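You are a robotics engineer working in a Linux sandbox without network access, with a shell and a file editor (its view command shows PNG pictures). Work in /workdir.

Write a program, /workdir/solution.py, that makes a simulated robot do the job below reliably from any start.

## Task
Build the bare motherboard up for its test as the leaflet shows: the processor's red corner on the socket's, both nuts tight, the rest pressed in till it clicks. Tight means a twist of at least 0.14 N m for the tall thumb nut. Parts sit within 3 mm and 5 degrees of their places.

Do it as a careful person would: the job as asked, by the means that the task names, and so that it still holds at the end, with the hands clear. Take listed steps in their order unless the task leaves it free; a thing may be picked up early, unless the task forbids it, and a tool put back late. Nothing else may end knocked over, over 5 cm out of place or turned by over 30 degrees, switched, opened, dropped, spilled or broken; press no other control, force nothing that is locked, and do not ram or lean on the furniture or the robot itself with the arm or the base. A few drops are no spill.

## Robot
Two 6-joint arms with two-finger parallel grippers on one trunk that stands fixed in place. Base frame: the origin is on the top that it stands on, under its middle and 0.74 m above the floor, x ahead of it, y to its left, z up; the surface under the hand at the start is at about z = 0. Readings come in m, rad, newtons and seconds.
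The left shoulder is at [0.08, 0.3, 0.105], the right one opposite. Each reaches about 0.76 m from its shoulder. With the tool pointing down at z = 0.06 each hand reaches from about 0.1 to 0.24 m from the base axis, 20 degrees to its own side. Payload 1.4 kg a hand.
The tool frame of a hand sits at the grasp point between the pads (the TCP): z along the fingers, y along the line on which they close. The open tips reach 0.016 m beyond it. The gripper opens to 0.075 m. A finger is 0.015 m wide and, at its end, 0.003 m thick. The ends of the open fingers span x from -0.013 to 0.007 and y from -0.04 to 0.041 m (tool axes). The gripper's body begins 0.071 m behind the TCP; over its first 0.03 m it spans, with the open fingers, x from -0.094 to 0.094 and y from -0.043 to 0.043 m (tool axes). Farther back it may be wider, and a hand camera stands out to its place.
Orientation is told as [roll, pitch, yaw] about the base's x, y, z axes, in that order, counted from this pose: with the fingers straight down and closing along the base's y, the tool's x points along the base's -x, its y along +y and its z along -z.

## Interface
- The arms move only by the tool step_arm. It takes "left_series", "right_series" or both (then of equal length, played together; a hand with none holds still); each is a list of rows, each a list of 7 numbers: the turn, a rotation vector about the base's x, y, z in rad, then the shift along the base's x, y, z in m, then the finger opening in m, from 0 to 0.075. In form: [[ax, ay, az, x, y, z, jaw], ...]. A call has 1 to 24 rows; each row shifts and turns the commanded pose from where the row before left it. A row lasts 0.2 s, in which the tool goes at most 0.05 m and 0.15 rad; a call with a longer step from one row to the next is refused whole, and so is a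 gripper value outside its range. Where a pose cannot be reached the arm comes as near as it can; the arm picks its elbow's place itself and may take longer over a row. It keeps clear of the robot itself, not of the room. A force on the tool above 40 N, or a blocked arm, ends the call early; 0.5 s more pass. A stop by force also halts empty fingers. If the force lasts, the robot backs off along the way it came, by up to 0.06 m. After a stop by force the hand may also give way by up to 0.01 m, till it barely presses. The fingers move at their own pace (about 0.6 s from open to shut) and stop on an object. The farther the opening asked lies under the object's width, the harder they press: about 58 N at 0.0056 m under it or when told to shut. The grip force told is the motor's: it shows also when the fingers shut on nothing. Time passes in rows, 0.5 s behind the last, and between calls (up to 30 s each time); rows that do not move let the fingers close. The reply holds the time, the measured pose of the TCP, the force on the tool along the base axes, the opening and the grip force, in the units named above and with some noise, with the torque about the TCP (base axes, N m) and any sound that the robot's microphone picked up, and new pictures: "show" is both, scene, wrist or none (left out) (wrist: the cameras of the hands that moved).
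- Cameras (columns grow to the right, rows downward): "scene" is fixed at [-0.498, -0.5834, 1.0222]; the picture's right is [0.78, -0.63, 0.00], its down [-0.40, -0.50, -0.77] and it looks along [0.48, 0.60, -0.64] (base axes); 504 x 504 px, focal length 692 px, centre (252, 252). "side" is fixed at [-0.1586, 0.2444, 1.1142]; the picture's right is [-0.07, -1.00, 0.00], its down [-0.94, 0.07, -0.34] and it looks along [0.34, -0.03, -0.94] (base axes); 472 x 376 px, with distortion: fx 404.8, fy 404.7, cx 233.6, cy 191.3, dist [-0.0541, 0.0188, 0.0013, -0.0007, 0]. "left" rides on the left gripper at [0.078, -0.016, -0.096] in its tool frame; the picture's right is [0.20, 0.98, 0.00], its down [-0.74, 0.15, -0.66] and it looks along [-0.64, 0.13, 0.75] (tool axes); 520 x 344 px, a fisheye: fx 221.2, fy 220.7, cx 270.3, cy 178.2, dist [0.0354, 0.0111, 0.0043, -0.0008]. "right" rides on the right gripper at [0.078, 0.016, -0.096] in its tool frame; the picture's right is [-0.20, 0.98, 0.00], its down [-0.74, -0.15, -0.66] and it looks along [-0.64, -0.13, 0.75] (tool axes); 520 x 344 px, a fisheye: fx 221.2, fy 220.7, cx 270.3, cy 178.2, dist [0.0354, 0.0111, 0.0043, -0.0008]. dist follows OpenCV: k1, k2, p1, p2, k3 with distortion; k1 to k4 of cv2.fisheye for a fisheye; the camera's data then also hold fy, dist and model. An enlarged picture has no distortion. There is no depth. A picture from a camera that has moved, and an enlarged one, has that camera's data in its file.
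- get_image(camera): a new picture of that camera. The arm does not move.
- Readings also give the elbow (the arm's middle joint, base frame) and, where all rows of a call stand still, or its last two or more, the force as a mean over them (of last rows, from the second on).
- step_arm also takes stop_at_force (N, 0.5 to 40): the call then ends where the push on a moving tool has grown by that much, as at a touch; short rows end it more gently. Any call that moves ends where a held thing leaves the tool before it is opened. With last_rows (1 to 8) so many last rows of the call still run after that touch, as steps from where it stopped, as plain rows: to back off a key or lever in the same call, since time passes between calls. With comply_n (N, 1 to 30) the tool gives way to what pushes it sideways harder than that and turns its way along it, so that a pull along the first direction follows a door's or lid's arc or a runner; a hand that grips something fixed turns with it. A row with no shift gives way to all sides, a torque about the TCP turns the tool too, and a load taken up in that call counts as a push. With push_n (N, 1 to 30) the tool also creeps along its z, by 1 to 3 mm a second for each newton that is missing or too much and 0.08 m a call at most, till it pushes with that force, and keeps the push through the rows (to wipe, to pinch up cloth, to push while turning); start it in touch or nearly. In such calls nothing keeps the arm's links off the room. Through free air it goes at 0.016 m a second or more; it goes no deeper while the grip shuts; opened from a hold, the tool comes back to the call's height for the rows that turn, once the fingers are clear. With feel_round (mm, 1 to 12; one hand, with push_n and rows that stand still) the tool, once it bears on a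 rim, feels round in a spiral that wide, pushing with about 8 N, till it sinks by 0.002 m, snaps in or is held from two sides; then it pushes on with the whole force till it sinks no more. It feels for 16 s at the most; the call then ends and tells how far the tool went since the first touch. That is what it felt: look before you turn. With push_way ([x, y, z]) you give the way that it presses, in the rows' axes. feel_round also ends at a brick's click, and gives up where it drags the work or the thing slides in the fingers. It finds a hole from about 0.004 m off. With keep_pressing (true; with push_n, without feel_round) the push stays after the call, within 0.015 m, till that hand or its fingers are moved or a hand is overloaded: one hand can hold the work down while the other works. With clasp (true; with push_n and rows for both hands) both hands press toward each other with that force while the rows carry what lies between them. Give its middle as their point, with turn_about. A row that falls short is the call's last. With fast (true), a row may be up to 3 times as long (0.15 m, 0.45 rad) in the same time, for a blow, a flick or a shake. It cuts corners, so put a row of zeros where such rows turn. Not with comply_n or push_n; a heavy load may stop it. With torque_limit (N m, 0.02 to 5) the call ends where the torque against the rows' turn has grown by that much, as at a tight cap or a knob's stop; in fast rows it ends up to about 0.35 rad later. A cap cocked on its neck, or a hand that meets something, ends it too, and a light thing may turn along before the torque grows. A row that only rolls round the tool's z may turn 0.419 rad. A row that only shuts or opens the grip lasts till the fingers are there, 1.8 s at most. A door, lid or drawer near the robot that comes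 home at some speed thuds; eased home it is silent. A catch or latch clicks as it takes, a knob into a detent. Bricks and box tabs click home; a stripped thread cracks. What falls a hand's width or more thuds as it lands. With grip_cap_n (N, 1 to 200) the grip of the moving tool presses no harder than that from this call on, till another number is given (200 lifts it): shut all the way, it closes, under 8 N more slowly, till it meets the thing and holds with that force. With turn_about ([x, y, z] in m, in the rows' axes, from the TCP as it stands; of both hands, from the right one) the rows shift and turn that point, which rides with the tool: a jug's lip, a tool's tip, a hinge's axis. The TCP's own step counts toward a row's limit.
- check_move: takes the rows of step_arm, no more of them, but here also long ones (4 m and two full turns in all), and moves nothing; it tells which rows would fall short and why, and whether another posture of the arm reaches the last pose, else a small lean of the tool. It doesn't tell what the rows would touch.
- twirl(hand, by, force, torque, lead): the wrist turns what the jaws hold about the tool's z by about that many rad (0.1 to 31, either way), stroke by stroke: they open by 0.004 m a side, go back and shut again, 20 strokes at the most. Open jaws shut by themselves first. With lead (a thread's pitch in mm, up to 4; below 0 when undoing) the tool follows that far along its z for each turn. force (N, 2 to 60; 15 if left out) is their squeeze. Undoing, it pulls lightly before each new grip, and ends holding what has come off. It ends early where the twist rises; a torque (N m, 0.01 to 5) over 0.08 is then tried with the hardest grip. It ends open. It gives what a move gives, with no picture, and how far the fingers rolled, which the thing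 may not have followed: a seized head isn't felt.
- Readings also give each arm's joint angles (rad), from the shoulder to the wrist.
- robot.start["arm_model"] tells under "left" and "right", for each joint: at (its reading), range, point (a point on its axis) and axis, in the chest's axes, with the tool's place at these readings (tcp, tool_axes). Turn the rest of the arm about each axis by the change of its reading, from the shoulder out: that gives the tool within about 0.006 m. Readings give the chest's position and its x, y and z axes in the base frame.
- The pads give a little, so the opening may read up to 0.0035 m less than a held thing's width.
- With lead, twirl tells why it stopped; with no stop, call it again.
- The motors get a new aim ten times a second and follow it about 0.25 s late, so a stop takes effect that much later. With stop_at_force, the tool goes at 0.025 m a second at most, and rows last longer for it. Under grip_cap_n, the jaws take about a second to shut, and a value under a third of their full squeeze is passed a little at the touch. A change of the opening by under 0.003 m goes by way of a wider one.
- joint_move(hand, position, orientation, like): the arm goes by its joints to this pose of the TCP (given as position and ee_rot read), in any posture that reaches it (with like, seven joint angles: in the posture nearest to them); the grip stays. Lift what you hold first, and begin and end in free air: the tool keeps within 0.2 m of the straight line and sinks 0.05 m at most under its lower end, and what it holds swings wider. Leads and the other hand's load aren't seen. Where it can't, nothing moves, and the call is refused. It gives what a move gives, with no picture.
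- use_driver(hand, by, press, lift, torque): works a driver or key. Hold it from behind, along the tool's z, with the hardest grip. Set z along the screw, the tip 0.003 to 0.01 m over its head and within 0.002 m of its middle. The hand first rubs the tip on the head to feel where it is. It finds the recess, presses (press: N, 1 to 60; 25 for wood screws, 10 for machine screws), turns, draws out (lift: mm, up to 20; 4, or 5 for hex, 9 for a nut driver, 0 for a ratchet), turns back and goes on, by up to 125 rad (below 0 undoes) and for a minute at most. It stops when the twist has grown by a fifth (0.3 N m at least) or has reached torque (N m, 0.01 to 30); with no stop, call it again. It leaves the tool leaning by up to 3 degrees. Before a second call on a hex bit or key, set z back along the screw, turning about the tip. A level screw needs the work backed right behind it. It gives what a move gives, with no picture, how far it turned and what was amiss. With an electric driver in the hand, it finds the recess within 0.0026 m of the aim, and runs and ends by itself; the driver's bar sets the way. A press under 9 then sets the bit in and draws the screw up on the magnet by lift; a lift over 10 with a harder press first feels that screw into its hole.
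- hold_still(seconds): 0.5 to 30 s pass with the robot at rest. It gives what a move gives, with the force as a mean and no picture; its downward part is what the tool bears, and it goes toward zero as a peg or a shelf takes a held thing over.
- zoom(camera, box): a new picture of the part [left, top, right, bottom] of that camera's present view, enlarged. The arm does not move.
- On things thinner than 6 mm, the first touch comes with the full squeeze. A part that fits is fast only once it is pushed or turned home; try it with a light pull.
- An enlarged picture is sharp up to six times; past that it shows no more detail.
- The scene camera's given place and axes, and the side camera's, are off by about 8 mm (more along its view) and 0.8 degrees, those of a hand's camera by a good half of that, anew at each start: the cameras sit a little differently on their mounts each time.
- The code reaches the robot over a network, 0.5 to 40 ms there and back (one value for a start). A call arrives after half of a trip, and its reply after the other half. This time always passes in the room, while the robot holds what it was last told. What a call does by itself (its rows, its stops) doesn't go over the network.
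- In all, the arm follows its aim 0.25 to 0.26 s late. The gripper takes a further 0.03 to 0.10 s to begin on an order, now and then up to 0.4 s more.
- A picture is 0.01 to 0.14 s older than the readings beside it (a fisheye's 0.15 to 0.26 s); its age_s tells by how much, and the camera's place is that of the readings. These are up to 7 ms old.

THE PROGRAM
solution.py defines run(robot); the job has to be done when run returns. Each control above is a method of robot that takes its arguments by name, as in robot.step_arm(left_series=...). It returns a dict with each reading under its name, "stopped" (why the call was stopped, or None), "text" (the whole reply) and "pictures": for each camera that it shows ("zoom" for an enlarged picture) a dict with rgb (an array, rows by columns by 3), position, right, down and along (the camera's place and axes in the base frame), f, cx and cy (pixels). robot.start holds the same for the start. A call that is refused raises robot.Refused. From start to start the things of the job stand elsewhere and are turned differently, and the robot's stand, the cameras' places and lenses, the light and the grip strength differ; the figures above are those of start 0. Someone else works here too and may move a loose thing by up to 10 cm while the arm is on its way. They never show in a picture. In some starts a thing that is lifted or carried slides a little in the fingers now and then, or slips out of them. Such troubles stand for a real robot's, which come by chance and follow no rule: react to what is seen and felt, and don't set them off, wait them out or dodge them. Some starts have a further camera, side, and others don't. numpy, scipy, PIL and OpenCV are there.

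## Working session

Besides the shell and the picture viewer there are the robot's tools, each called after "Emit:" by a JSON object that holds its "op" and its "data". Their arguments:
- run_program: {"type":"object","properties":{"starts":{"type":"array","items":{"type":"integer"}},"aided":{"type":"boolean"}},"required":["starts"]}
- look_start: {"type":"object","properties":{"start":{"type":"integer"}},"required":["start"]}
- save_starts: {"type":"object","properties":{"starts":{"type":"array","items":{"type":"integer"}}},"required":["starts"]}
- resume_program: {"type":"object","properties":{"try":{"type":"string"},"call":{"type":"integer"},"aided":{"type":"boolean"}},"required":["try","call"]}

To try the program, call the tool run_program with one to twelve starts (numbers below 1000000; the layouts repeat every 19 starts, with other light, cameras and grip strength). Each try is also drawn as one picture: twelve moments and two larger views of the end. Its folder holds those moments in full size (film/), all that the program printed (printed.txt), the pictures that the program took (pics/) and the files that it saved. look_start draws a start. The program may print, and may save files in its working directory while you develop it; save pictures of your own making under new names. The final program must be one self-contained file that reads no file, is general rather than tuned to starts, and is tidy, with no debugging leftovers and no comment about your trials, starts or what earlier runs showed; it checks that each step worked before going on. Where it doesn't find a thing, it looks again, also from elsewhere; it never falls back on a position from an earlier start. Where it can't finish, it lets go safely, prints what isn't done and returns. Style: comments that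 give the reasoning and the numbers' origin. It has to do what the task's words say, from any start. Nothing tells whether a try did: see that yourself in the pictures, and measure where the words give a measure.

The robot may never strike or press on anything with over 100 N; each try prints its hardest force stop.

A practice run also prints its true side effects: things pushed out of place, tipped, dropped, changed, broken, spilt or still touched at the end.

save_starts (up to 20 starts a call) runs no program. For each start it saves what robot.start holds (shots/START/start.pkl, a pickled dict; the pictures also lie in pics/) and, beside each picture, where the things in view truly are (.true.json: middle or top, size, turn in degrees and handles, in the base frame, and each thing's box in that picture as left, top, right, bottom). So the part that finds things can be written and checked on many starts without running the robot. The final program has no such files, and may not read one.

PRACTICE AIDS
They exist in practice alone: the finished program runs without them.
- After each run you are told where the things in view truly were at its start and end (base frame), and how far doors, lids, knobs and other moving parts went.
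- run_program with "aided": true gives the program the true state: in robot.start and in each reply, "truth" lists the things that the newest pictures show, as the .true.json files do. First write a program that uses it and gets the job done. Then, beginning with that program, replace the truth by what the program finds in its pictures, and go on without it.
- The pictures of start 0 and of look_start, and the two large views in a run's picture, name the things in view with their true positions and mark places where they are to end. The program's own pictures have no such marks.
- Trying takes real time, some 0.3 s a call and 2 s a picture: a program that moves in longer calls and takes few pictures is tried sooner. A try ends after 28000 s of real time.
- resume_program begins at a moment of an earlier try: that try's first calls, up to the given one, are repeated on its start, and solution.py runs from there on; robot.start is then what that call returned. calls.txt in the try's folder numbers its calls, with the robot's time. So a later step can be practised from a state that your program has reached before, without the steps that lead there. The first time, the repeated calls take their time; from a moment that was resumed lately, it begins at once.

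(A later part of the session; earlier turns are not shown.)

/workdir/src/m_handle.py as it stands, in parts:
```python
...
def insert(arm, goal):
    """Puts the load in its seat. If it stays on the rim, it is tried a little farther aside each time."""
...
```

```bash
cd /workdir; grep -v -E "sight|survey" runs/015_start5/log.txt | cut -c1-190
```

```text
#0 t0 c1 STEP 0 finding the board
#16 t15 c1 STEP 1 calibrating the left arm
#47 t60 c5 STEP 2 calibrating the right arm
#78 t115 c8 STEP 3 finding the parts
#135 t191 c12 found processor 0.94 0.35 at [-115 -177   27]
#135 t191 c12 found socket frame 0.95 0.56 at [ -47 -267   22]
#135 t191 c13 found cooler 0.24 -0.68 at [  30 -268   28]
#135 t191 c13 found memory stick 0.89 0.23 at [  96 -245   31]
#135 t191 c13 found memory stick 0.9 0.32 at [ 138 -245   30]
#135 t191 c13 found boot stick 0.97 0.47 at [115 172  35]
#135 t191 c16 found graphics card 0.92 0.42 at [-80 222  19]
#135 t191 c21 found cooler 0.87 0.28 at [ 209 -300   16]
#135 t191 c23 found network card 0.9 0.39 at [-115  391    4]
#135 t191 c24 found fan 0.92 0.57 at [-177 -212   14]
#135 t191 c25 found long heat sink 0.89 0.5 at [-178  260   11]
#135 t191 c27 found square heat sink 0.86 0.51 at [-136   30   20]
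#135 t191 c30 found thumb nut 0.96 0.3 at [  43 -275   30]
#135 t191 c32 found thumb nut 0.9 0.25 at [ 146 -120   30]
#135 t191 c37 found buzzer 0.9 0.25 at [-77 160  24]
#135 t191 c38 found start button 0.93 0.38 at [ 96 222  24]
#135 t191 c38 STEP 4 fitting the long heat sink
#143 t230 c40 inspect long heat sink 0.94 0.61 err [ 0.2 -0.1 -0. ] v39
#143 t230 c40 inspect long heat sink 0.94 0.61 err [ 0.2 -0.1 -0. ] v40
#144 t230 c40 plan long heat sink 3.3 [('pick', 'left', 208)]
#148 t237 c40 take long heat sink 0.91 [-6.7 -3.5 -4.7 -0.3 -0.4  0.8] err [-0.1 -0.4  0.8] v41
#152 t241 c40 shut 13.0 14.0 [-1.7  3.3  0.   0.4  0.  -0.4]
#155 t244 c41 hold long heat sink [0.94, 0.74, 0.65] [ 1.6  0.3  0.7 -1.1 -0.2 -0.3] err [-0.8  0.6 -0.2] v42
#159 t250 c41 board [-2.7  2.  -0.3 -0.1 -0.1 -0.3]
#160 t250 c41 hold long heat sink [0.88, 0.88, 0.88] [ 2.1 -0.1  2.2 -1.1 -0.2 -0.4] err [ 0.1 -0.4  0.2] v43
#165 t254 c41 hover [0. 0.] [ 2.1  0.9 -1.5 -0.1  0.4  4.4]
#166 t255 c41 down [-2.8 -5.2 -1.7  0.4 -0.3  1.9]
#167 t257 c41 push 3 [ 2.3 -5.2 -2.6  0.4  0.6  1.4] [-0.8  0.2  2.5]
#168 t258 c41   > step_arm {} heard: snap
#168 t258 c41 push 6 [12.9 -5.   1.9  0.8  2.  -0.4] [ 0.9 -1.4  6.6]
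#179 t273 c43 seated? long heat sink 0.88 [-1.3 -2.1 -0.7 -0.   0.   0.3] err [-0.1  0.  -0.3] v44
#179 t273 c43 STEP 5 fitting the square heat sink
#185 t281 c45 inspect square heat sink 0.93 0.62 err [-0.3  0.5 -0.2] v45
#185 t281 c45 inspect square heat sink 0.93 0.62 err [-0.3  0.5 -0.2] v46
#185 t281 c45 plan square heat sink 1.24 [('pick', 'left', 72)]
#188 t285 c45 take square heat sink 0.93 [-5.4 -8.5  1.2  0.3 -0.1 -0.5] err [-0.   0.5 -0.8] v47
#194 t291 c45 shut 31.0 32.0 [-1.2 -2.1 -0.   0.5  0.  -0.2]
#197 t294 c46 hold square heat sink [0.92, 0.92, 0.92] [ -1.5 -12.6   1.5  -1.6  -0.    0.7] err [ 1.   0.3 -1.2] v48
#200 t298 c46 board [ 5.5 -4.4 -0.   0.3  0.2 -0.3]
#201 t298 c46 hold square heat sink [0.93, 0.93, 0.93] [ -0.9 -11.    2.4  -1.4  -0.1   0.6] err [-0.3 -0.9 -1.4] v49
#208 t304 c46 hover [0. 0.] [ 0.5  0.8  1.3  0.2 -0.2  4.8]
#209 t305 c46 down [-0.6  0.8  2.1  0.6 -0.7  0.1]
#210 t306 c46 push 3 [-2.4  1.8  0.6  0.6 -0.8  0. ] [-1.   0.3  3.1]
#211 t307 c46   > step_arm {} heard: snap
#211 t307 c46 push 6 [-6.1  7.8  0.3 -0.2 -1.4 -0.7] [-0.5  0.4  6.4]
#222 t318 c48 seated? square heat sink 0.93 [-2.4 -1.6  1.  -0.5 -0.2  0. ] err [-0.5 -0.2 -0.1] v50
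#222 t318 c48 STEP 6 fitting the processor
#229 t328 c50 inspect processor 0.93 0.45 err [-0.   0.4 -0.9] v51
#229 t328 c50 inspect processor 0.93 0.45 err [-0.   0.4 -0.9] v52
#229 t328 c51 plan processor 7.84 [('pick', 'right', 8)]
#232 t334 c51 take processor 0.93 [-12.2   7.5  -2.9  -0.2  -0.   -0.2] err [-0.2  0.4 -1.2] v53
#238 t340 c51 shut 28.7 29.7 [ 4.1  3.4 -0.   0.4 -0.   0.7]
#241 t342 c52 hold processor [0.81, 0.8, 0.8] [-2.  -1.9  1.6  0.3 -0.1 -0.4] err [-1.   0.  -1.1] v54
#244 t346 c52 board [ 0.4  4.2 -1.7 -0.7  0.3  0.3]
#245 t346 c52 hold processor [0.78, 0.79, 0.78] [ 0.9 -5.1  2.8  0.  -0.1 -0. ] err [ 0.7  0.1 -1.9] v55
#253 t352 c52 hover [0. 0.] [ 0.7 -1.1  0.   0.2  0.6  5.3]
#254 t354 c52 down [ 4.5 -3.1  0.2  0.7  1.3  3. ]
#255 t355 c52 push 2 [-4.  -0.9  2.1  0.9 -0.2 -0.5] [6.4 6.3 1.5]
#266 t366 c54 seated? processor 0.89 [ 7.4 -7.2 -0.6 -0.3 -0.2 -0.7] err [-0.3 -0.2 -0.6] v56
#266 t366 c54 STEP 7 fitting the socket frame
#272 t374 c56 inspect socket frame 0.96 0.6 err [-0.3  0.1 -0.1] v57
#272 t374 c56 inspect socket frame 0.96 0.6 err [-0.3  0.1 -0.1] v58
#272 t374 c56 plan socket frame 1.83 [('pick', 'right', 197)]
#275 t378 c56 take socket frame 0.9 [ 0.9  1.6  1.6  0.   0.1 -0.1] err [-0.3  0.2 -0.2] v59
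#282 t385 c56 shut 51.3 52.0 [-0.8 -1.3  0.   0.   0.   0.6]
#285 t388 c56 hold socket frame [0.9, 0.9, 0.9] [-0.6  0.2  0.6 -0.2  0.1  0.2] err [-0.5 -0.2  0.6] v60
#288 t391 c57 board [ 0.1  2.  -0.1  0.   0.3 -0.1]
#289 t391 c57 hold socket frame [0.9, 0.9, 0.9] [-0.5  0.2  0.6 -0.1  0.1  0.1] err [-0.8  0.4  0.4] v61
#297 t397 c57 hover [0. 0.] [ 1.6  1.7  0.1 -0.1  0.  26. ]
#298 t399 c57 down [-2.3  3.8  0.1 -0.5 -1.1 16.5]
#310 t410 c59 seated? socket frame 0.95 [-0.8 -3.1  0.7 -0.6 -0.2 -0.1] err [-0.7 -0.2 -0.4] v62
#310 t410 c59 STEP 8 fitting the cooler
#316 t420 c61 inspect cooler 0.79 0.19 err [-0.6 -0.2  0.1] v63
#316 t420 c61 inspect cooler 0.79 0.19 err [-0.6 -0.2  0.1] v64
#316 t420 c61 plan cooler 1.41 [('pick', 'right', 161)]
#319 t425 c61 take cooler 0.77 [-9.3  0.6 -5.9  0.1  0.   0.5] err [-0.5 -0.1  0.6] v65
#324 t429 c61 UNSETTLED 1 [-1.7 -3.3  5.  -1.8  0.9  8.3]
#325 t430 c61 TROUBLE fitting the cooler something keeps the fingers from it
#334 t444 c63 inspect cooler 0.79 0.18 err [-0.9 -0.6  0.5] v66
#334 t444 c63 inspect cooler 0.79 0.18 err [-0.9 -0.6  0.5] v67
#334 t444 c63 plan cooler 1.42 [('pick', 'right', 148)]
#337 t449 c63 take cooler 0.76 [ 4.9 -0.5 -0.4  0.2  0.   0. ] err [-0.8 -0.6  0.5] v68
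#345 t456 c63 shut 53.4 53.4 [ 1.4  2.6 -0.   0.2 -0.   0.7]
#348 t458 c64 hold cooler [0.75, 0.75, 0.75] [-5.2  6.1  1.3 -0.1  0.2  0.3] err [0.2 0.5 0.6] v69
#351 t463 c64 board [-0.3  0.3 -1.5 -0.3 -0.   0.2]
#352 t463 c64 hold cooler [0.78, 0.78, 0.78] [-5.   6.   1.2 -0.1  0.2  0.3] err [-0.2 -0.4  0.4] v70
#357 t467 c64 hover [0. 0.] [-4.2  3.5 -1.2 -0.2 -0.1 14.6]
#358 t469 c64 down [-7.   4.7 -1.1 -0.4 -0.7  6.8]
#360 t471 c64 push 2 [-5.   5.6  0.1 -0.9 -0.8  1.6] [ 0.6 -0.2  2.1]
#371 t481 c66 seated? cooler 0.81 [ 2.1 -0.6  0.8 -0.8 -0.6  0.4] err [ 0.1 -0.6  1. ] v71
#372 t485 c66 END
```

```bash
cd /workdir; cat > solution.py <<'E'
import sys; sys.path.insert(0,'/workdir/dev')
import main
def run(robot): main.run(robot)
E
```

```text
(no output)
```

Emit:
{"op": "run_program", "data": {"starts": [0,7,12,16], "aided": true}}

```text
start 0: the program ran to its end; ended at 5271 s after 3747 calls; force stops 0; side effects: none; picture: runs/016_start0/film.png
truly, at the start (base frame, m): test processor middle [0.215, 0.097, 0.027], turned -90.0 degrees; socket frame middle [0.283, 0.007, 0.023], turned -90.0 degrees; heat sink cooler middle [0.36, 0.007, 0.028], turned -90.0 degrees; tall thumb nut middle [0.139, 0.142, 0.019], turned 41.0 degrees; tall thumb nut middle [0.126, 0.092, 0.019], turned -109.0 degrees; clip-on fan middle [0.16, -0.03, 0.015], turned 94.0 degrees; silver memory stick middle [0.469, 0.03, 0.031], turned -90.0 degrees; silver memory stick middle [0.427, 0.03, 0.031], turned -90.0 degrees; graphics card middle [0.254, 0.637, 0.014], turned -90.0 degrees; network card middle [0.113, 0.446, 0.004], turned -22.0 degrees; square heat sink middle [0.324, 0.662, 0.009], turned 48.0 degrees; long heat sink middle [0.393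, 0.668, 0.011], turned 114.0 degrees; boot stick middle [0.445, 0.447, 0.035], turned -90.0 degrees; buzzer middle [0.34, 0.641, 0.012], turned 65.0 degrees; start button plug middle [0.191, 0.272, 0.025], turned 15.0 degrees; test stand motherboard middle [0.33, 0.275, 0.034], turned -90.0 degrees
truly, at the end (base frame, m): test processor middle [0.336, 0.233, 0.038], turned -90.0 degrees; socket frame middle [0.336, 0.234, 0.036], turned 90.0 degrees; heat sink cooler middle [0.335, 0.235, 0.057], turned -90.0 degrees; tall thumb nut middle [0.336, 0.278, 0.064], turned -118.0 degrees; tall thumb nut middle [0.336, 0.19, 0.067], turned 42.0 degrees; clip-on fan middle [0.138, -0.032, 0.008], turned 80.0 degrees; silver memory stick middle [0.255, 0.234, 0.05], turned -90.0 degrees; silver memory stick middle [0.278, 0.234, 0.05], turned -90.0 degrees; graphics card middle [0.357, 0.338, 0.068], turned -90.0 degrees; network card middle [0.385, 0.374, 0.062], turned -90.0 degrees; square heat sink middle [0.262, 0.36, 0.041], turned -90.0 degrees; long heat sink middle [0.385, 0.234, 0.044], turned -90.0 degrees; boot stick middle [0.309, 0.31, 0.055], turned -89.0 degrees; buzzer middle [0.252, 0.324, 0.044], turned 90.0 degrees; start button plug middle [0.191, 0.271, 0.025], turned 15.0 degrees; blue staff t-shirt middle [0.326, -0.214, 0.041], its own corners (two of the hem, then the upper outer ends) [[0.233, -0.226, 0.004], [0.338, -0.196, 0.002], [0.247, -0.346, 0.012], [0.259, -0.159, 0.001]], the middle of its top edge [0.437, -0.247, 0.005], 12% lying open
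FAILED running the nut down
FAILED fitting the fan
FAILED fitting the start button

start 7: the program ran to its end; ended at 1776 s after 1375 calls; force stops 0; side effects: none; picture: runs/016_start7/film.png
truly, at the start (base frame, m): test processor middle [0.165, -0.253, 0.027], turned -90.0 degrees; socket frame middle [0.233, -0.343, 0.023], turned -90.0 degrees; heat sink cooler middle [0.31, -0.343, 0.028], turned -90.0 degrees; tall thumb nut middle [0.093, -0.161, 0.019], turned 119.0 degrees; tall thumb nut middle [0.148, -0.142, 0.031], turned 14.0 degrees; clip-on fan middle [0.39, -0.424, 0.016], turned 89.0 degrees; silver memory stick middle [0.419, -0.32, 0.031], turned -90.0 degrees; silver memory stick middle [0.377, -0.32, 0.031], turned -90.0 degrees; graphics card middle [0.3, 0.261, 0.022], turned 106.0 degrees; network card middle [0.42, -0.156, 0.016], turned -106.0 degrees; square heat sink middle [0.252, 0.104, 0.021], turned 60.0 degrees; long heat sink middle [0.162, 0.104, 0.023], turned -143.0 degrees; boot stick middle [0.395, 0.097, 0.035], turned -90.0 degrees; buzzer middle [0.176, 0.222, 0.024], turned -159.0 degrees; start button plug middle [0.43, 0.118, 0.025], turned 10.0 degrees; motherboard leaflet middle [0.561, -0.084, 0.133], turned -90.0 degrees
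truly, at the end (base frame, m): socket frame middle [0.286, -0.115, 0.036], turned 90.0 degrees; heat sink cooler middle [0.286, -0.115, 0.057], turned 90.0 degrees; tall thumb nut middle [0.286, -0.159, 0.064], turned 86.0 degrees; tall thumb nut middle [0.286, -0.071, 0.066], turned 100.0 degrees; clip-on fan middle [0.286, -0.115, 0.076], turned -89.0 degrees; silver memory stick middle [0.205, -0.115, 0.05], turned -90.0 degrees; silver memory stick middle [0.228, -0.115, 0.05], turned -90.0 degrees; graphics card middle [0.306, -0.011, 0.069], turned -90.0 degrees; network card middle [0.334, 0.025, 0.062], turned -90.0 degrees; square heat sink middle [0.212, 0.011, 0.041], turned 90.0 degrees; long heat sink middle [0.335, -0.115, 0.044], turned -90.0 degrees; boot stick middle [0.258, -0.039, 0.054], turned -90.0 degrees; buzzer middle [0.202, -0.025, 0.044], turned 90.0 degrees; start button plug middle [0.262, 0.026, 0.046], turned 90.0 degrees; test stand motherboard middle [0.28, -0.075, 0.034], turned -90.0 degrees; blue staff t-shirt middle [0.277, -0.565, 0.044], its own corners (two of the hem, then the upper outer ends) [[0.183, -0.573, 0.003], [0.287, -0.547, 0.002], [0.196, -0.694, 0.012], [0.208, -0.506, 0.001]], the middle of its top edge [0.387, -0.597, 0.005], 12% lying open

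start 12: the program ran to its end; ended at 2420 s after 1919 calls; force stops 0; side effects: none; picture: runs/016_start12/film.png
truly, at the start (base frame, m): test processor middle [0.215, -0.053, 0.027], turned -90.0 degrees; socket frame middle [0.283, -0.143, 0.023], turned -90.0 degrees; heat sink cooler middle [0.36, -0.143, 0.028], turned -90.0 degrees; tall thumb nut middle [0.206, -0.221, 0.019], turned 88.0 degrees; tall thumb nut middle [0.506, -0.176, 0.019], turned 131.0 degrees; clip-on fan middle [0.144, -0.108, 0.014], turned -114.0 degrees; silver memory stick middle [0.469, -0.12, 0.031], turned -90.0 degrees; silver memory stick middle [0.427, -0.12, 0.031], turned -90.0 degrees; graphics card middle [0.304, 0.48, 0.019], turned 90.0 degrees; network card middle [0.448, 0.422, 0.036], turned -133.0 degrees; square heat sink middle [0.177, 0.483, 0.015], turned 124.0 degrees; long heat sink middle [0.149, 0.348, 0.017], turned 7.0 degrees; boot stick middle [0.445, 0.297, 0.035], turned -90.0 degrees; buzzer middle [0.407, 0.338, 0.018], turned -85.0 degrees; start button plug middle [0.277, 0.283, 0.025], turned -136.0 degrees; blue staff t-shirt middle [0.327, -0.367, 0.043], its own corners (two of the hem, then the upper outer ends) [[0.233, -0.373, 0.003], [0.337, -0.347, 0.002], [0.248, -0.496, 0.012], [0.258, -0.306, 0.001]], the middle of its top edge [0.437, -0.397, 0.005], 12% lying open
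truly, at the end (base frame, m): test processor middle [0.337, 0.085, 0.038], turned -90.0 degrees; socket frame middle [0.336, 0.085, 0.036], turned -90.0 degrees; heat sink cooler middle [0.336, 0.084, 0.057], turned -90.0 degrees; tall thumb nut middle [0.336, 0.041, 0.065], turned -87.0 degrees; tall thumb nut middle [0.336, 0.129, 0.066], turned 98.0 degrees; clip-on fan middle [0.336, 0.084, 0.076], turned -90.0 degrees; silver memory stick middle [0.255, 0.085, 0.05], turned -90.0 degrees; silver memory stick middle [0.278, 0.085, 0.05], turned -90.0 degrees; graphics card middle [0.357, 0.189, 0.068], turned -90.0 degrees; network card middle [0.385, 0.225, 0.062], turned -90.0 degrees; square heat sink middle [0.262, 0.211, 0.041], turned -90.0 degrees; long heat sink middle [0.385, 0.085, 0.044], turned 90.0 degrees; boot stick middle [0.308, 0.162, 0.054], turned -89.0 degrees; buzzer middle [0.407, 0.338, 0.018], turned -85.0 degrees; start button plug middle [0.278, 0.283, 0.025], turned -136.0 degrees; blue staff t-shirt middle [0.327, -0.365, 0.042], its own corners (two of the hem, then the upper outer ends) [[0.233, -0.373, 0.003], [0.337, -0.347, 0.002], [0.248, -0.496, 0.012], [0.258, -0.306, 0.001]], the middle of its top edge [0.437, -0.397, 0.005], 12% lying open
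FAILED fitting the start button
FAILED fitting the buzzer

start 16: the program ran to its end; ended at 1820 s after 1434 calls; force stops 0; side effects: none; picture: runs/016_start16/film.png
truly, at the start (base frame, m): test processor middle [0.215, -0.203, 0.027], turned -90.0 degrees; socket frame middle [0.283, -0.293, 0.023], turned -90.0 degrees; heat sink cooler middle [0.36, -0.293, 0.028], turned -90.0 degrees; tall thumb nut middle [0.48, 0.092, 0.031], turned -176.0 degrees; tall thumb nut middle [0.16, -0.079, 0.019], turned 95.0 degrees; clip-on fan middle [0.21, -0.381, 0.015], turned -109.0 degrees; silver memory stick middle [0.469, -0.27, 0.031], turned -90.0 degrees; silver memory stick middle [0.427, -0.27, 0.031], turned -90.0 degrees; graphics card middle [0.165, 0.269, 0.018], turned 180.0 degrees; network card middle [0.411, 0.318, 0.032], turned 121.0 degrees; square heat sink middle [0.184, -0.027, 0.021], turned -67.0 degrees; long heat sink middle [0.196, 0.078, 0.023], turned -115.0 degrees; boot stick middle [0.445, 0.147, 0.035], turned -90.0 degrees; buzzer middle [0.352, 0.347, 0.012], turned 5.0 degrees; start button plug middle [0.491, -0.001, 0.025], turned 170.0 degrees; blue staff t-shirt middle [0.327, -0.515, 0.044], its own corners (two of the hem, then the upper outer ends) [[0.233, -0.523, 0.003], [0.337, -0.497, 0.002], [0.246, -0.644, 0.012], [0.258, -0.456, 0.001]], the middle of its top edge [0.437, -0.547, 0.005], 12% lying open
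truly, at the end (base frame, m): test processor middle [0.336, -0.065, 0.038], turned -90.0 degrees; socket frame middle [0.335, -0.065, 0.036], turned 90.0 degrees; heat sink cooler middle [0.336, -0.065, 0.057], turned -90.0 degrees; tall thumb nut middle [0.336, -0.109, 0.064], turned -167.0 degrees; tall thumb nut middle [0.336, -0.021, 0.066], turned 32.0 degrees; clip-on fan middle [0.336, -0.066, 0.076], turned -89.0 degrees; silver memory stick middle [0.255, -0.065, 0.05], turned -90.0 degrees; silver memory stick middle [0.278, -0.065, 0.05], turned -90.0 degrees; graphics card middle [0.162, 0.269, 0.017], turned 180.0 degrees; network card middle [0.385, 0.074, 0.062], turned -90.0 degrees; square heat sink middle [0.262, 0.061, 0.041], turned -90.0 degrees; long heat sink middle [0.385, -0.065, 0.044], turned -90.0 degrees; boot stick middle [0.308, 0.011, 0.054], turned -90.0 degrees; buzzer middle [0.252, 0.025, 0.044], turned -90.0 degrees; start button plug middle [0.312, 0.076, 0.045], turned 89.0 degrees; blue staff t-shirt middle [0.327, -0.515, 0.044], its own corners (two of the hem, then the upper outer ends) [[0.233, -0.523, 0.003], [0.337, -0.497, 0.002], [0.246, -0.644, 0.012], [0.258, -0.456, 0.001]], the middle of its top edge [0.437, -0.547, 0.005], 12% lying open
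FAILED fitting the graphics card
```

```bash
cd /workdir; cat > dev/sum.sh <<'E'
#!/bin/bash
# summary of troubles of a run
for d in /workdir/runs/$(printf %03d $1)_*; do echo "== $(basename $d) $(tail -1 $d/log.txt | cut -c1-60)"; grep -E "TROUBLE|CRASH|FAILED|thud|crack" $d/log.txt | awk '{k=$0; sub(/^[^ ]+ [^ ]+ [^ ]+ /,"",k); sub(/TROUBLE /,"",k); sub(/fitting the /,"",k); if(k==p){n++} else {if(p!="")print "  " f, p, (n>1?"x" n:""); p=k; n=1; f=$1}} END{if(p!="")print "  " f, p, (n>1?"x" n:"")}' | cut -c1-130; done
E
bash dev/sum.sh 16
```

```text
== 016_start0 #3747 t5271 c237 END
  #916 running the nut down it does not run down its stud x2
  #1435 running the nut down something keeps the fingers from it x2
  #1490 running the nut down stopped in row 1 (left hand): the held thing left the tool; the commanded pose is now the measured on
  #1531 running the nut down stopped in row 19 (left hand): the held thing left the tool; the commanded pose is now the measured o
  #1603 running the nut down stopped in row 3 (left hand): the held thing left the tool; the commanded pose is now the measured on
  #1898 running the nut down it does not run down its stud x2
  #2235 running the nut down something keeps the fingers from it 
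  #2235 FAILED running the nut down 
  #2392 fan something keeps the fingers from it x10
  #2562 FAILED fan 
  #2578 memory stick something keeps the fingers from it x2
  #2772 memory stick it does not go into its seat 
  #2984 boot stick something keeps the fingers from it 
  #3048 start button something keeps the fingers from it x10
  #3224 FAILED start button 
  #3275 buzzer something keeps the fingers from it x3
  #3413 graphics card something keeps the fingers from it x6
  #3656   > step_arm {} heard: thud | stopped in row 7 (left hand): the held thing left the tool; the commanded pose is now the me
  #3656 network card stopped in row 7 (left hand): the held thing left the tool; the commanded pose is now the measured one 
== 016_start12 #1919 t2420 c195 END
  #1235 fan it does not go into its seat 
  #1373 boot stick something keeps the fingers from it x8
  #1571 start button something keeps the fingers from it x10
  #1710 FAILED start button 
  #1719 buzzer no grip takes it to its seat x10
  #1802 FAILED buzzer 
== 016_start16 #1434 t1820 c146 END
  #529 running the nut down something keeps the fingers from it 
  #1290 graphics card no grip takes it to its seat x10
  #1361 FAILED graphics card 
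== 016_start7 #1375 t1776 c137 END
  #1251 network card something keeps the fingers from it x5
```

```bash
cd /workdir; for d in runs/015_* runs/016_*; do echo $d $(stat -c %y $d/ck_0_0.pkl | cut -c12-19) $(stat -c %y $d/log.txt | cut -c12-19) $(tail -1 $d/log.txt | cut -c1-30) $(grep -c zoom $d/calls.txt) $(du -sm $d | cut -f1); done; df -h /workdir | tail -1; ls -l --time-style=full-iso runs/016_start7/ck_* | sort -k7 | awk '{print substr($7,1,8),$9}' | sed 's/runs.*ck_//' | tr '\n' ' '
```

```text
runs/015_start5 04:42:06 04:51:21 #372 t485 c66 END 95 114
runs/015_start6 04:42:06 04:51:41 #385 t500 c70 END 96 106
runs/016_start0 04:53:12 06:59:06 #3747 t5271 c237 END 447 531
runs/016_start12 04:53:20 05:46:21 #1919 t2420 c195 END 315 350
runs/016_start16 04:53:04 05:34:13 #1434 t1820 c146 END 230 247
runs/016_start7 04:53:04 05:34:23 #1375 t1776 c137 END 237 249
/dev/vda        252G  6.1G   76G   8% /
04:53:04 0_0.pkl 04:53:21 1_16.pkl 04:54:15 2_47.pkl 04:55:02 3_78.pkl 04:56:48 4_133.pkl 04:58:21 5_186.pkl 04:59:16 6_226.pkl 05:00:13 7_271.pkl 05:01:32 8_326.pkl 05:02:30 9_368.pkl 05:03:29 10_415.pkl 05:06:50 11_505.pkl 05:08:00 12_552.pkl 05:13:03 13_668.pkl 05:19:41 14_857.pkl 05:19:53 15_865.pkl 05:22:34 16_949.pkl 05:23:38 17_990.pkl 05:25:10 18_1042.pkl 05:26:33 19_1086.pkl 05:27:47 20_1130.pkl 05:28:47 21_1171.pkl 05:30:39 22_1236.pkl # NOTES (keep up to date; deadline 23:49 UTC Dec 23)
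```

```bash
cd /workdir; awk '/STEP 9 /,/STEP 15 /' runs/016_start7/log.txt | grep -v inspect | cut -c1-170
```

```text
#368 t492 c69 STEP 9 fitting the thumb nut
#375 t501 c71 plan thumb nut 1.68 [('pick', 'right', 151)]
#379 t508 c71 take thumb nut 0.88 [  0.3   4.6 -13.8   0.4  -0.5  -0.6] err [ 0.  -0.8 -1. ] v71
#384 t512 c71 shut 16.5 18.0 [ 0.7  2.6  0.   0.7 -0.   0.3]
#387 t515 c71 hold thumb nut [0.92, 0.92, 0.92] [-5.3 -2.1  0.1  0.2  0.2 -0. ] err [-0.3 -0.7 -0.1] v72
#390 t519 c72 board [-1.  -1.4  0.9  0.   0.4 -0.1]
#391 t519 c72 hold thumb nut [0.89, 0.89, 0.88] [-4.8 -3.1 -0.2  0.3  0.2 -0.2] err [-0.4  0.6  0.5] v73
#402 t528 c72 hover [0. 0.] [ 0.2  0.9  0.5 -0.6 -0.1  6.5]
#403 t529 c72 down [ 1.9 -2.6 -0.7 -0.  -0.2 -0.1]
#404 t530 c72 push 2 [-0.7 -1.7  0.5 -0.3 -0.6 -0.4] [ 0.  -0.1  2.2]
#415 t544 c73 seated? thumb nut 0.95 [-1.6 -3.1  2.4  0.1  0.1 -0.2] err [ 0.1  0.1 -0.2] v74
#415 t544 c73 STEP 10 running the nut down
#422 t558 c73 stroke False 60 [6] 16.3
#429 t569 c74 nut 0.94 49.89 49.68 err [-0.1  0.  -0.8] v75
#434 t580 c74 stroke False 60 [12] 16.3
#441 t590 c74 nut 0.91 49.37 49.12 err [-0.1  0.  -0.4] v76
#446 t601 c74 stroke False 60 [3] 16.8
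#453 t612 c74 nut 0.94 48.83 48.63 err [-0.1  0.1 -0.9] v77
#459 t624 c74 stroke False 60 [8] 17.2
#466 t634 c75 nut 0.93 48.31 48.28 err [-0.1  0.  -0.2] v78
#471 t645 c75 stroke False 60 [5] 16.3
#478 t656 c75 nut 0.93 47.88 48.03 err [-0.   0.  -0.5] v79
#485 t668 c75 stroke False 60 [10] 16.3
#492 t679 c75 nut 0.93 47.53 47.54 err [-0.1  0.  -1. ] v80
#498 t690 c75 stroke False 60 [4] 16.7
#505 t701 c76 nut 0.94 47.12 47.07 err [-0.1  0.1 -0.4] v81
#505 t701 c76 STEP 11 fitting the thumb nut
#513 t711 c78 plan thumb nut 1.73 [('pick', 'right', 145)]
#517 t719 c78 take thumb nut 0.89 [ 0.4 -7.  27.4  1.   1.4 -1.5] err [ 0.6  0.2 -1.5] v84
#522 t723 c78 shut 15.8 18.0 [-0.2  1.1 -0.  -0.5  0.  -0.4]
#525 t726 c78 hold thumb nut [0.92, 0.93, 0.93] [-4.1 -0.1  0.4  0.2  0.2 -0.6] err [-0.  -0.5 -0.2] v85
#528 t730 c78 board [ 2.2  1.6  0.3  0.7  0.4 -0.1]
#529 t730 c79 hold thumb nut [0.93, 0.93, 0.93] [-2.2 -0.1  0.6  0.1  0.1 -0.5] err [ 0.5 -0.2 -0.6] v86
#539 t738 c79 hover [0. 0.] [-0.2 -0.4 -2.5  0.3 -0.2  7.4]
#540 t740 c79 down [-0.3 -0.3  0.5 -0.4 -0.6 -0.1]
#541 t740 c79 push 2 [-0.3 -0.5  0.2 -0.9 -0.  -0.1] [1.3 0.2 3. ]
#552 t752 c80 seated? thumb nut 0.95 [ -2.9   0.1 -20.1  -0.   -0.    0. ] err [-0.  0.  0.] v87
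#552 t752 c80 STEP 12 running the nut down
#564 t772 c80 stroke False 62 [10] 16.2
#571 t783 c80 nut 0.94 50.08 49.95 err [-0.2 -0.  -0.6] v88
#578 t796 c80 stroke False 62 [8] 16.2
#585 t807 c81 nut 0.94 49.58 49.46 err [-0.2  0.  -0. ] v89
#593 t820 c81 stroke False 62 [7] 16.2
#600 t831 c81 nut 0.93 49.09 49.07 err [-0.2 -0.  -0.4] v90
#607 t844 c81 stroke False 62 [8] 16.2
#614 t855 c81 nut 0.93 48.65 48.67 err [-0.1  0.   0.2] v91
#621 t867 c82 stroke False 62 [5] 16.3
#628 t878 c82 nut 0.92 48.23 48.12 err [-0.2  0.  -0.4] v92
#634 t890 c82 stroke False 62 [5] 16.2
#641 t901 c82 nut 0.93 47.74 47.75 err [-0.1 -0.  -0.7] v93
#647 t913 c82 stroke False 62 [4] 16.2
#654 t924 c83 nut 0.91 47.32 47.31 err [-0.1  0.  -0.2] v94
#661 t936 c83 stroke False 62 [5] 16.2
#668 t947 c83 nut 0.91 46.88 46.88 err [-0.2 -0.1 -0.6] v95
#668 t947 c83 STEP 13 tightening the nuts
#694 t971 c83 stroke True 62 [ 5  6  7  4 15  5  4 10  9  9  8  7  8  6  8  6  4  7] 15.6
#723 t1004 c83 stroke True 62 [ 5  1  6  7 10  6 12  7  8  8  4  9  9  7  9  6 10] 15.6
#752 t1036 c83 stroke True 62 [ 5  6  7 10  8 11 11  7  9  6  7 10  7 12 10 13 14] 15.6
#779 t1065 c83 stroke True 12 [11  9 24 23 24 21 22 26 31] 15.8
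#839 t1120 c84 stroke True 42 [13 12 24 15 15 13 17 15 11 25 16 14 22 17 15 17 17 16 14 28 18 20 16 15 20 20 36] 16.8
#853 t1137 c84 stroke True 2 [37 39] 16.5
#857 t1140 c84 STEP 14 checking the cooler
#865 t1149 c85 seated? cooler 0.82 [24.7 -0.7  9.   1.4  0.  -0.5] err [ 0.7  0.2 -0.7] v96
#865 t1149 c85 STEP 15 fitting the fan
```

```bash
cd /workdir; cat > dev/lg.sh <<'E'
#!/bin/bash
# lg.sh run_start from to [grep -v pattern]
d=$(ls -d /workdir/runs/$(printf %03d ${1%_*})_*start${1#*_} /workdir/runs/$(printf %03d ${1%_*})_*start${1#*_}_* 2>/dev/null | head -1)
awk -v a=$2 -v b=$3 '{n=substr($1,2)+0} n>=a && n<=b' $d/log.txt | grep -v -E "${4:-NOTHING}" | awk '{k=$0; sub(/ v[0-9]+$/,"",k); if(k!=p)print; p=k}' | sed -E 's/ t[0-9]+ c[0-9]+//; s/ +/ /g; s/\[ /[/g' | cut -c1-150
E
bash dev/lg.sh 16_0 2380 2420;echo; bash dev/lg.sh 16_0 3035 3070; echo;bash dev/lg.sh 16_12 1360 1395; echo; bash dev/lg.sh 16_12 1560 1590; echo; bash dev/lg.sh 16_7 1240 1290
```

```text
#2380 seated? cooler 0.81 [4.8 -10.6 0.9 0.1 0.3 0.1] err [0. 0.7 0.3] v189
#2380 STEP 15 fitting the fan
#2386 inspect fan 0.93 0.61 err [-0.4 1. 0.1] v190
#2386 plan fan 1.42 [('pick', 'left', 184)]
#2389 take fan 0.95 [-1.5 -1. -1.3 0.2 -0.7 0.2] err [-0.2 0.3 0.3] v192
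#2391 UNSETTLED 1 [13.6 0.7 -0.8 -0.7 0.6 -4.1]
#2392 TROUBLE fitting the fan something keeps the fingers from it
#2401 inspect fan 0.9 0.59 err [-0.5 0.5 0.1] v193
#2401 plan fan 1.61 [('pick', 'left', 320)]
#2404 take fan 0.85 [-3.5 -3.3 0.3 0.6 -0.4 0.2] err [0. 0.1 0.3] v195
#2405 UNSETTLED 0 [0.7 7.6 -0.2 -0.7 -5. 1.7]
#2406 TROUBLE fitting the fan something keeps the fingers from it
#2414 inspect fan 0.93 0.63 err [0.3 0.3 -0.7] v196
#2414 plan fan 1.6 [('pick', 'left', 173)]
#2419 take fan 0.84 [3.2 -4.5 -0.2 -0.4 -0.2 0.9] err [-0.1 0.1 0.1] v198

#3037 inspect start button 0.89 0.41 err [-0.9 1.7 1.4] v263
#3038 plan start button 1.31 [('pick', 'left', 122)]
#3042 take start button 0.9 [1.8 -3.9 6.4 0.9 0. -0.3] err [-0. 1.7 1.1] v265
#3047 UNSETTLED 1 [5.8 -1.2 -1.9 0.1 -0.7 -1.8]
#3048 TROUBLE fitting the start button something keeps the fingers from it
#3060 inspect start button 0.93 0.51 err [-0. 1.4 0.7] v266
#3061 plan start button 2.3 [('pick', 'left', 122)]
#3065 take start button 0.92 [1. 0.2 1.4 -0.2 0.4 0. ] err [-0.2 1.7 0.7] v268
#3067 UNSETTLED 1 [5.6 5.8 -0.3 -0.8 -0.7 -1.9]
#3068 TROUBLE fitting the start button something keeps the fingers from it

#1365 inspect boot stick 0.92 0.45 err [-0.4 -0.1 -0.3] v143
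#1365 plan boot stick 1.33 [('pick', 'left', 50)]
#1369 take boot stick 0.95 [-3.6 -13.3 -16.1 1.7 -0.2 1.4] err [1. -0.2 1.2] v145
#1372 UNSETTLED 0 [0.1 -18.2 4.9 4.6 -0.9 11.5]
#1373 TROUBLE fitting the boot stick something keeps the fingers from it
#1382 inspect boot stick 0.93 0.43 err [0. 0.4 0.6] v146
#1382 plan boot stick 1.38 [('pick', 'left', 51)]
#1385 take boot stick 0.94 [3.4 -3.3 -9.4 0.2 0.3 1. ] err [0.1 0.6 1.7] v148
#1386 UNSETTLED 0 [-6.3 -2.1 18.4 2.9 -0.8 2.6]
#1387 TROUBLE fitting the boot stick something keeps the fingers from it
#1395 inspect boot stick 0.94 0.47 err [0.1 -0.1 0.9] v149
#1395 plan boot stick 1.44 [('pick', 'left', 226)]

#1560 seated? boot stick 0.74 [-17.6 -35. 0.1 -0.1 0. -0.4] err [0.1 0.4 -0.4] v173
#1560 STEP 19 fitting the start button
#1566 inspect start button 0.88 0.38 err [0. 0.2 0.9] v174
#1566 plan start button 1.1 [('pick', 'left', 75)]
#1569 take start button 0.93 [1.5 6.5 -3.4 0.2 -0. 0.1] err [0.3 0.2 1. ] v176
#1570 UNSETTLED 0 [-9.5 -12.6 4. 0.6 -2.4 -5.2]
#1571 TROUBLE fitting the start button something keeps the fingers from it
#1580 inspect start button 0.91 0.43 err [0.2 -0.2 0.9] v177
#1580 plan start button 1.1 [('pick', 'left', 74)]
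#1583 take start button 0.95 [-4. 3.3 -1.5 0.4 0.2 -0. ] err [0.7 0.1 0.9] v179
#1585 UNSETTLED 1 [-1.3 2.2 2.3 -1.1 -0.8 -3.8]
#1586 TROUBLE fitting the start button something keeps the fingers from it

#1242 inspect network card 0.87 0.38 err [0. 0.2 0.6] v144
#1242 plan network card 6.38 [('pick', 'right', 297), ('hand', 'left', 58)]
#1245 take network card 0.81 [2.6 0.6 0.9 -0.2 0.5 -0.7] err [-0.2 0.6 -0.1] v146
#1250 UNSETTLED 1 [0.7 -2.1 -5.4 -2. -1.9 -1. ]
#1251 TROUBLE fitting the network card something keeps the fingers from it
#1260 inspect network card 0.85 0.41 err [-0. 0.1 1. ] v147
#1260 plan network card 6.93 [('pick', 'right', 248), ('hand', 'left', 52)]
#1263 take network card 0.77 [3.6 -7.3 -0.8 -0.2 -0.1 -0.6] err [-0.2 -0. 0.2] v149
#1264 UNSETTLED 0 [-4.7 -5.2 -2.8 -2.3 -3.3 -1. ]
#1265 TROUBLE fitting the network card something keeps the fingers from it
#1273 inspect network card 0.85 0.41 err [-0.3 0.6 0.1] v150
#1273 plan network card 7.41 [('pick', 'right', 295), ('hand', 'left', 36)]
#1276 take network card 0.81 [0.7 0.2 -1.8 0.4 0.3 0. ] err [0.1 0.9 0.2] v152
#1278 UNSETTLED 1 [2.8 4.8 -7.3 -1.4 0.1 -1.8]
#1279 TROUBLE fitting the network card something keeps the fingers from it
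#1288 inspect network card 0.87 0.44 err [-0.2 0. 0.7] v153
#1288 plan network card 7.98 [('pick', 'right', 297), ('hand', 'left', 58)]
```

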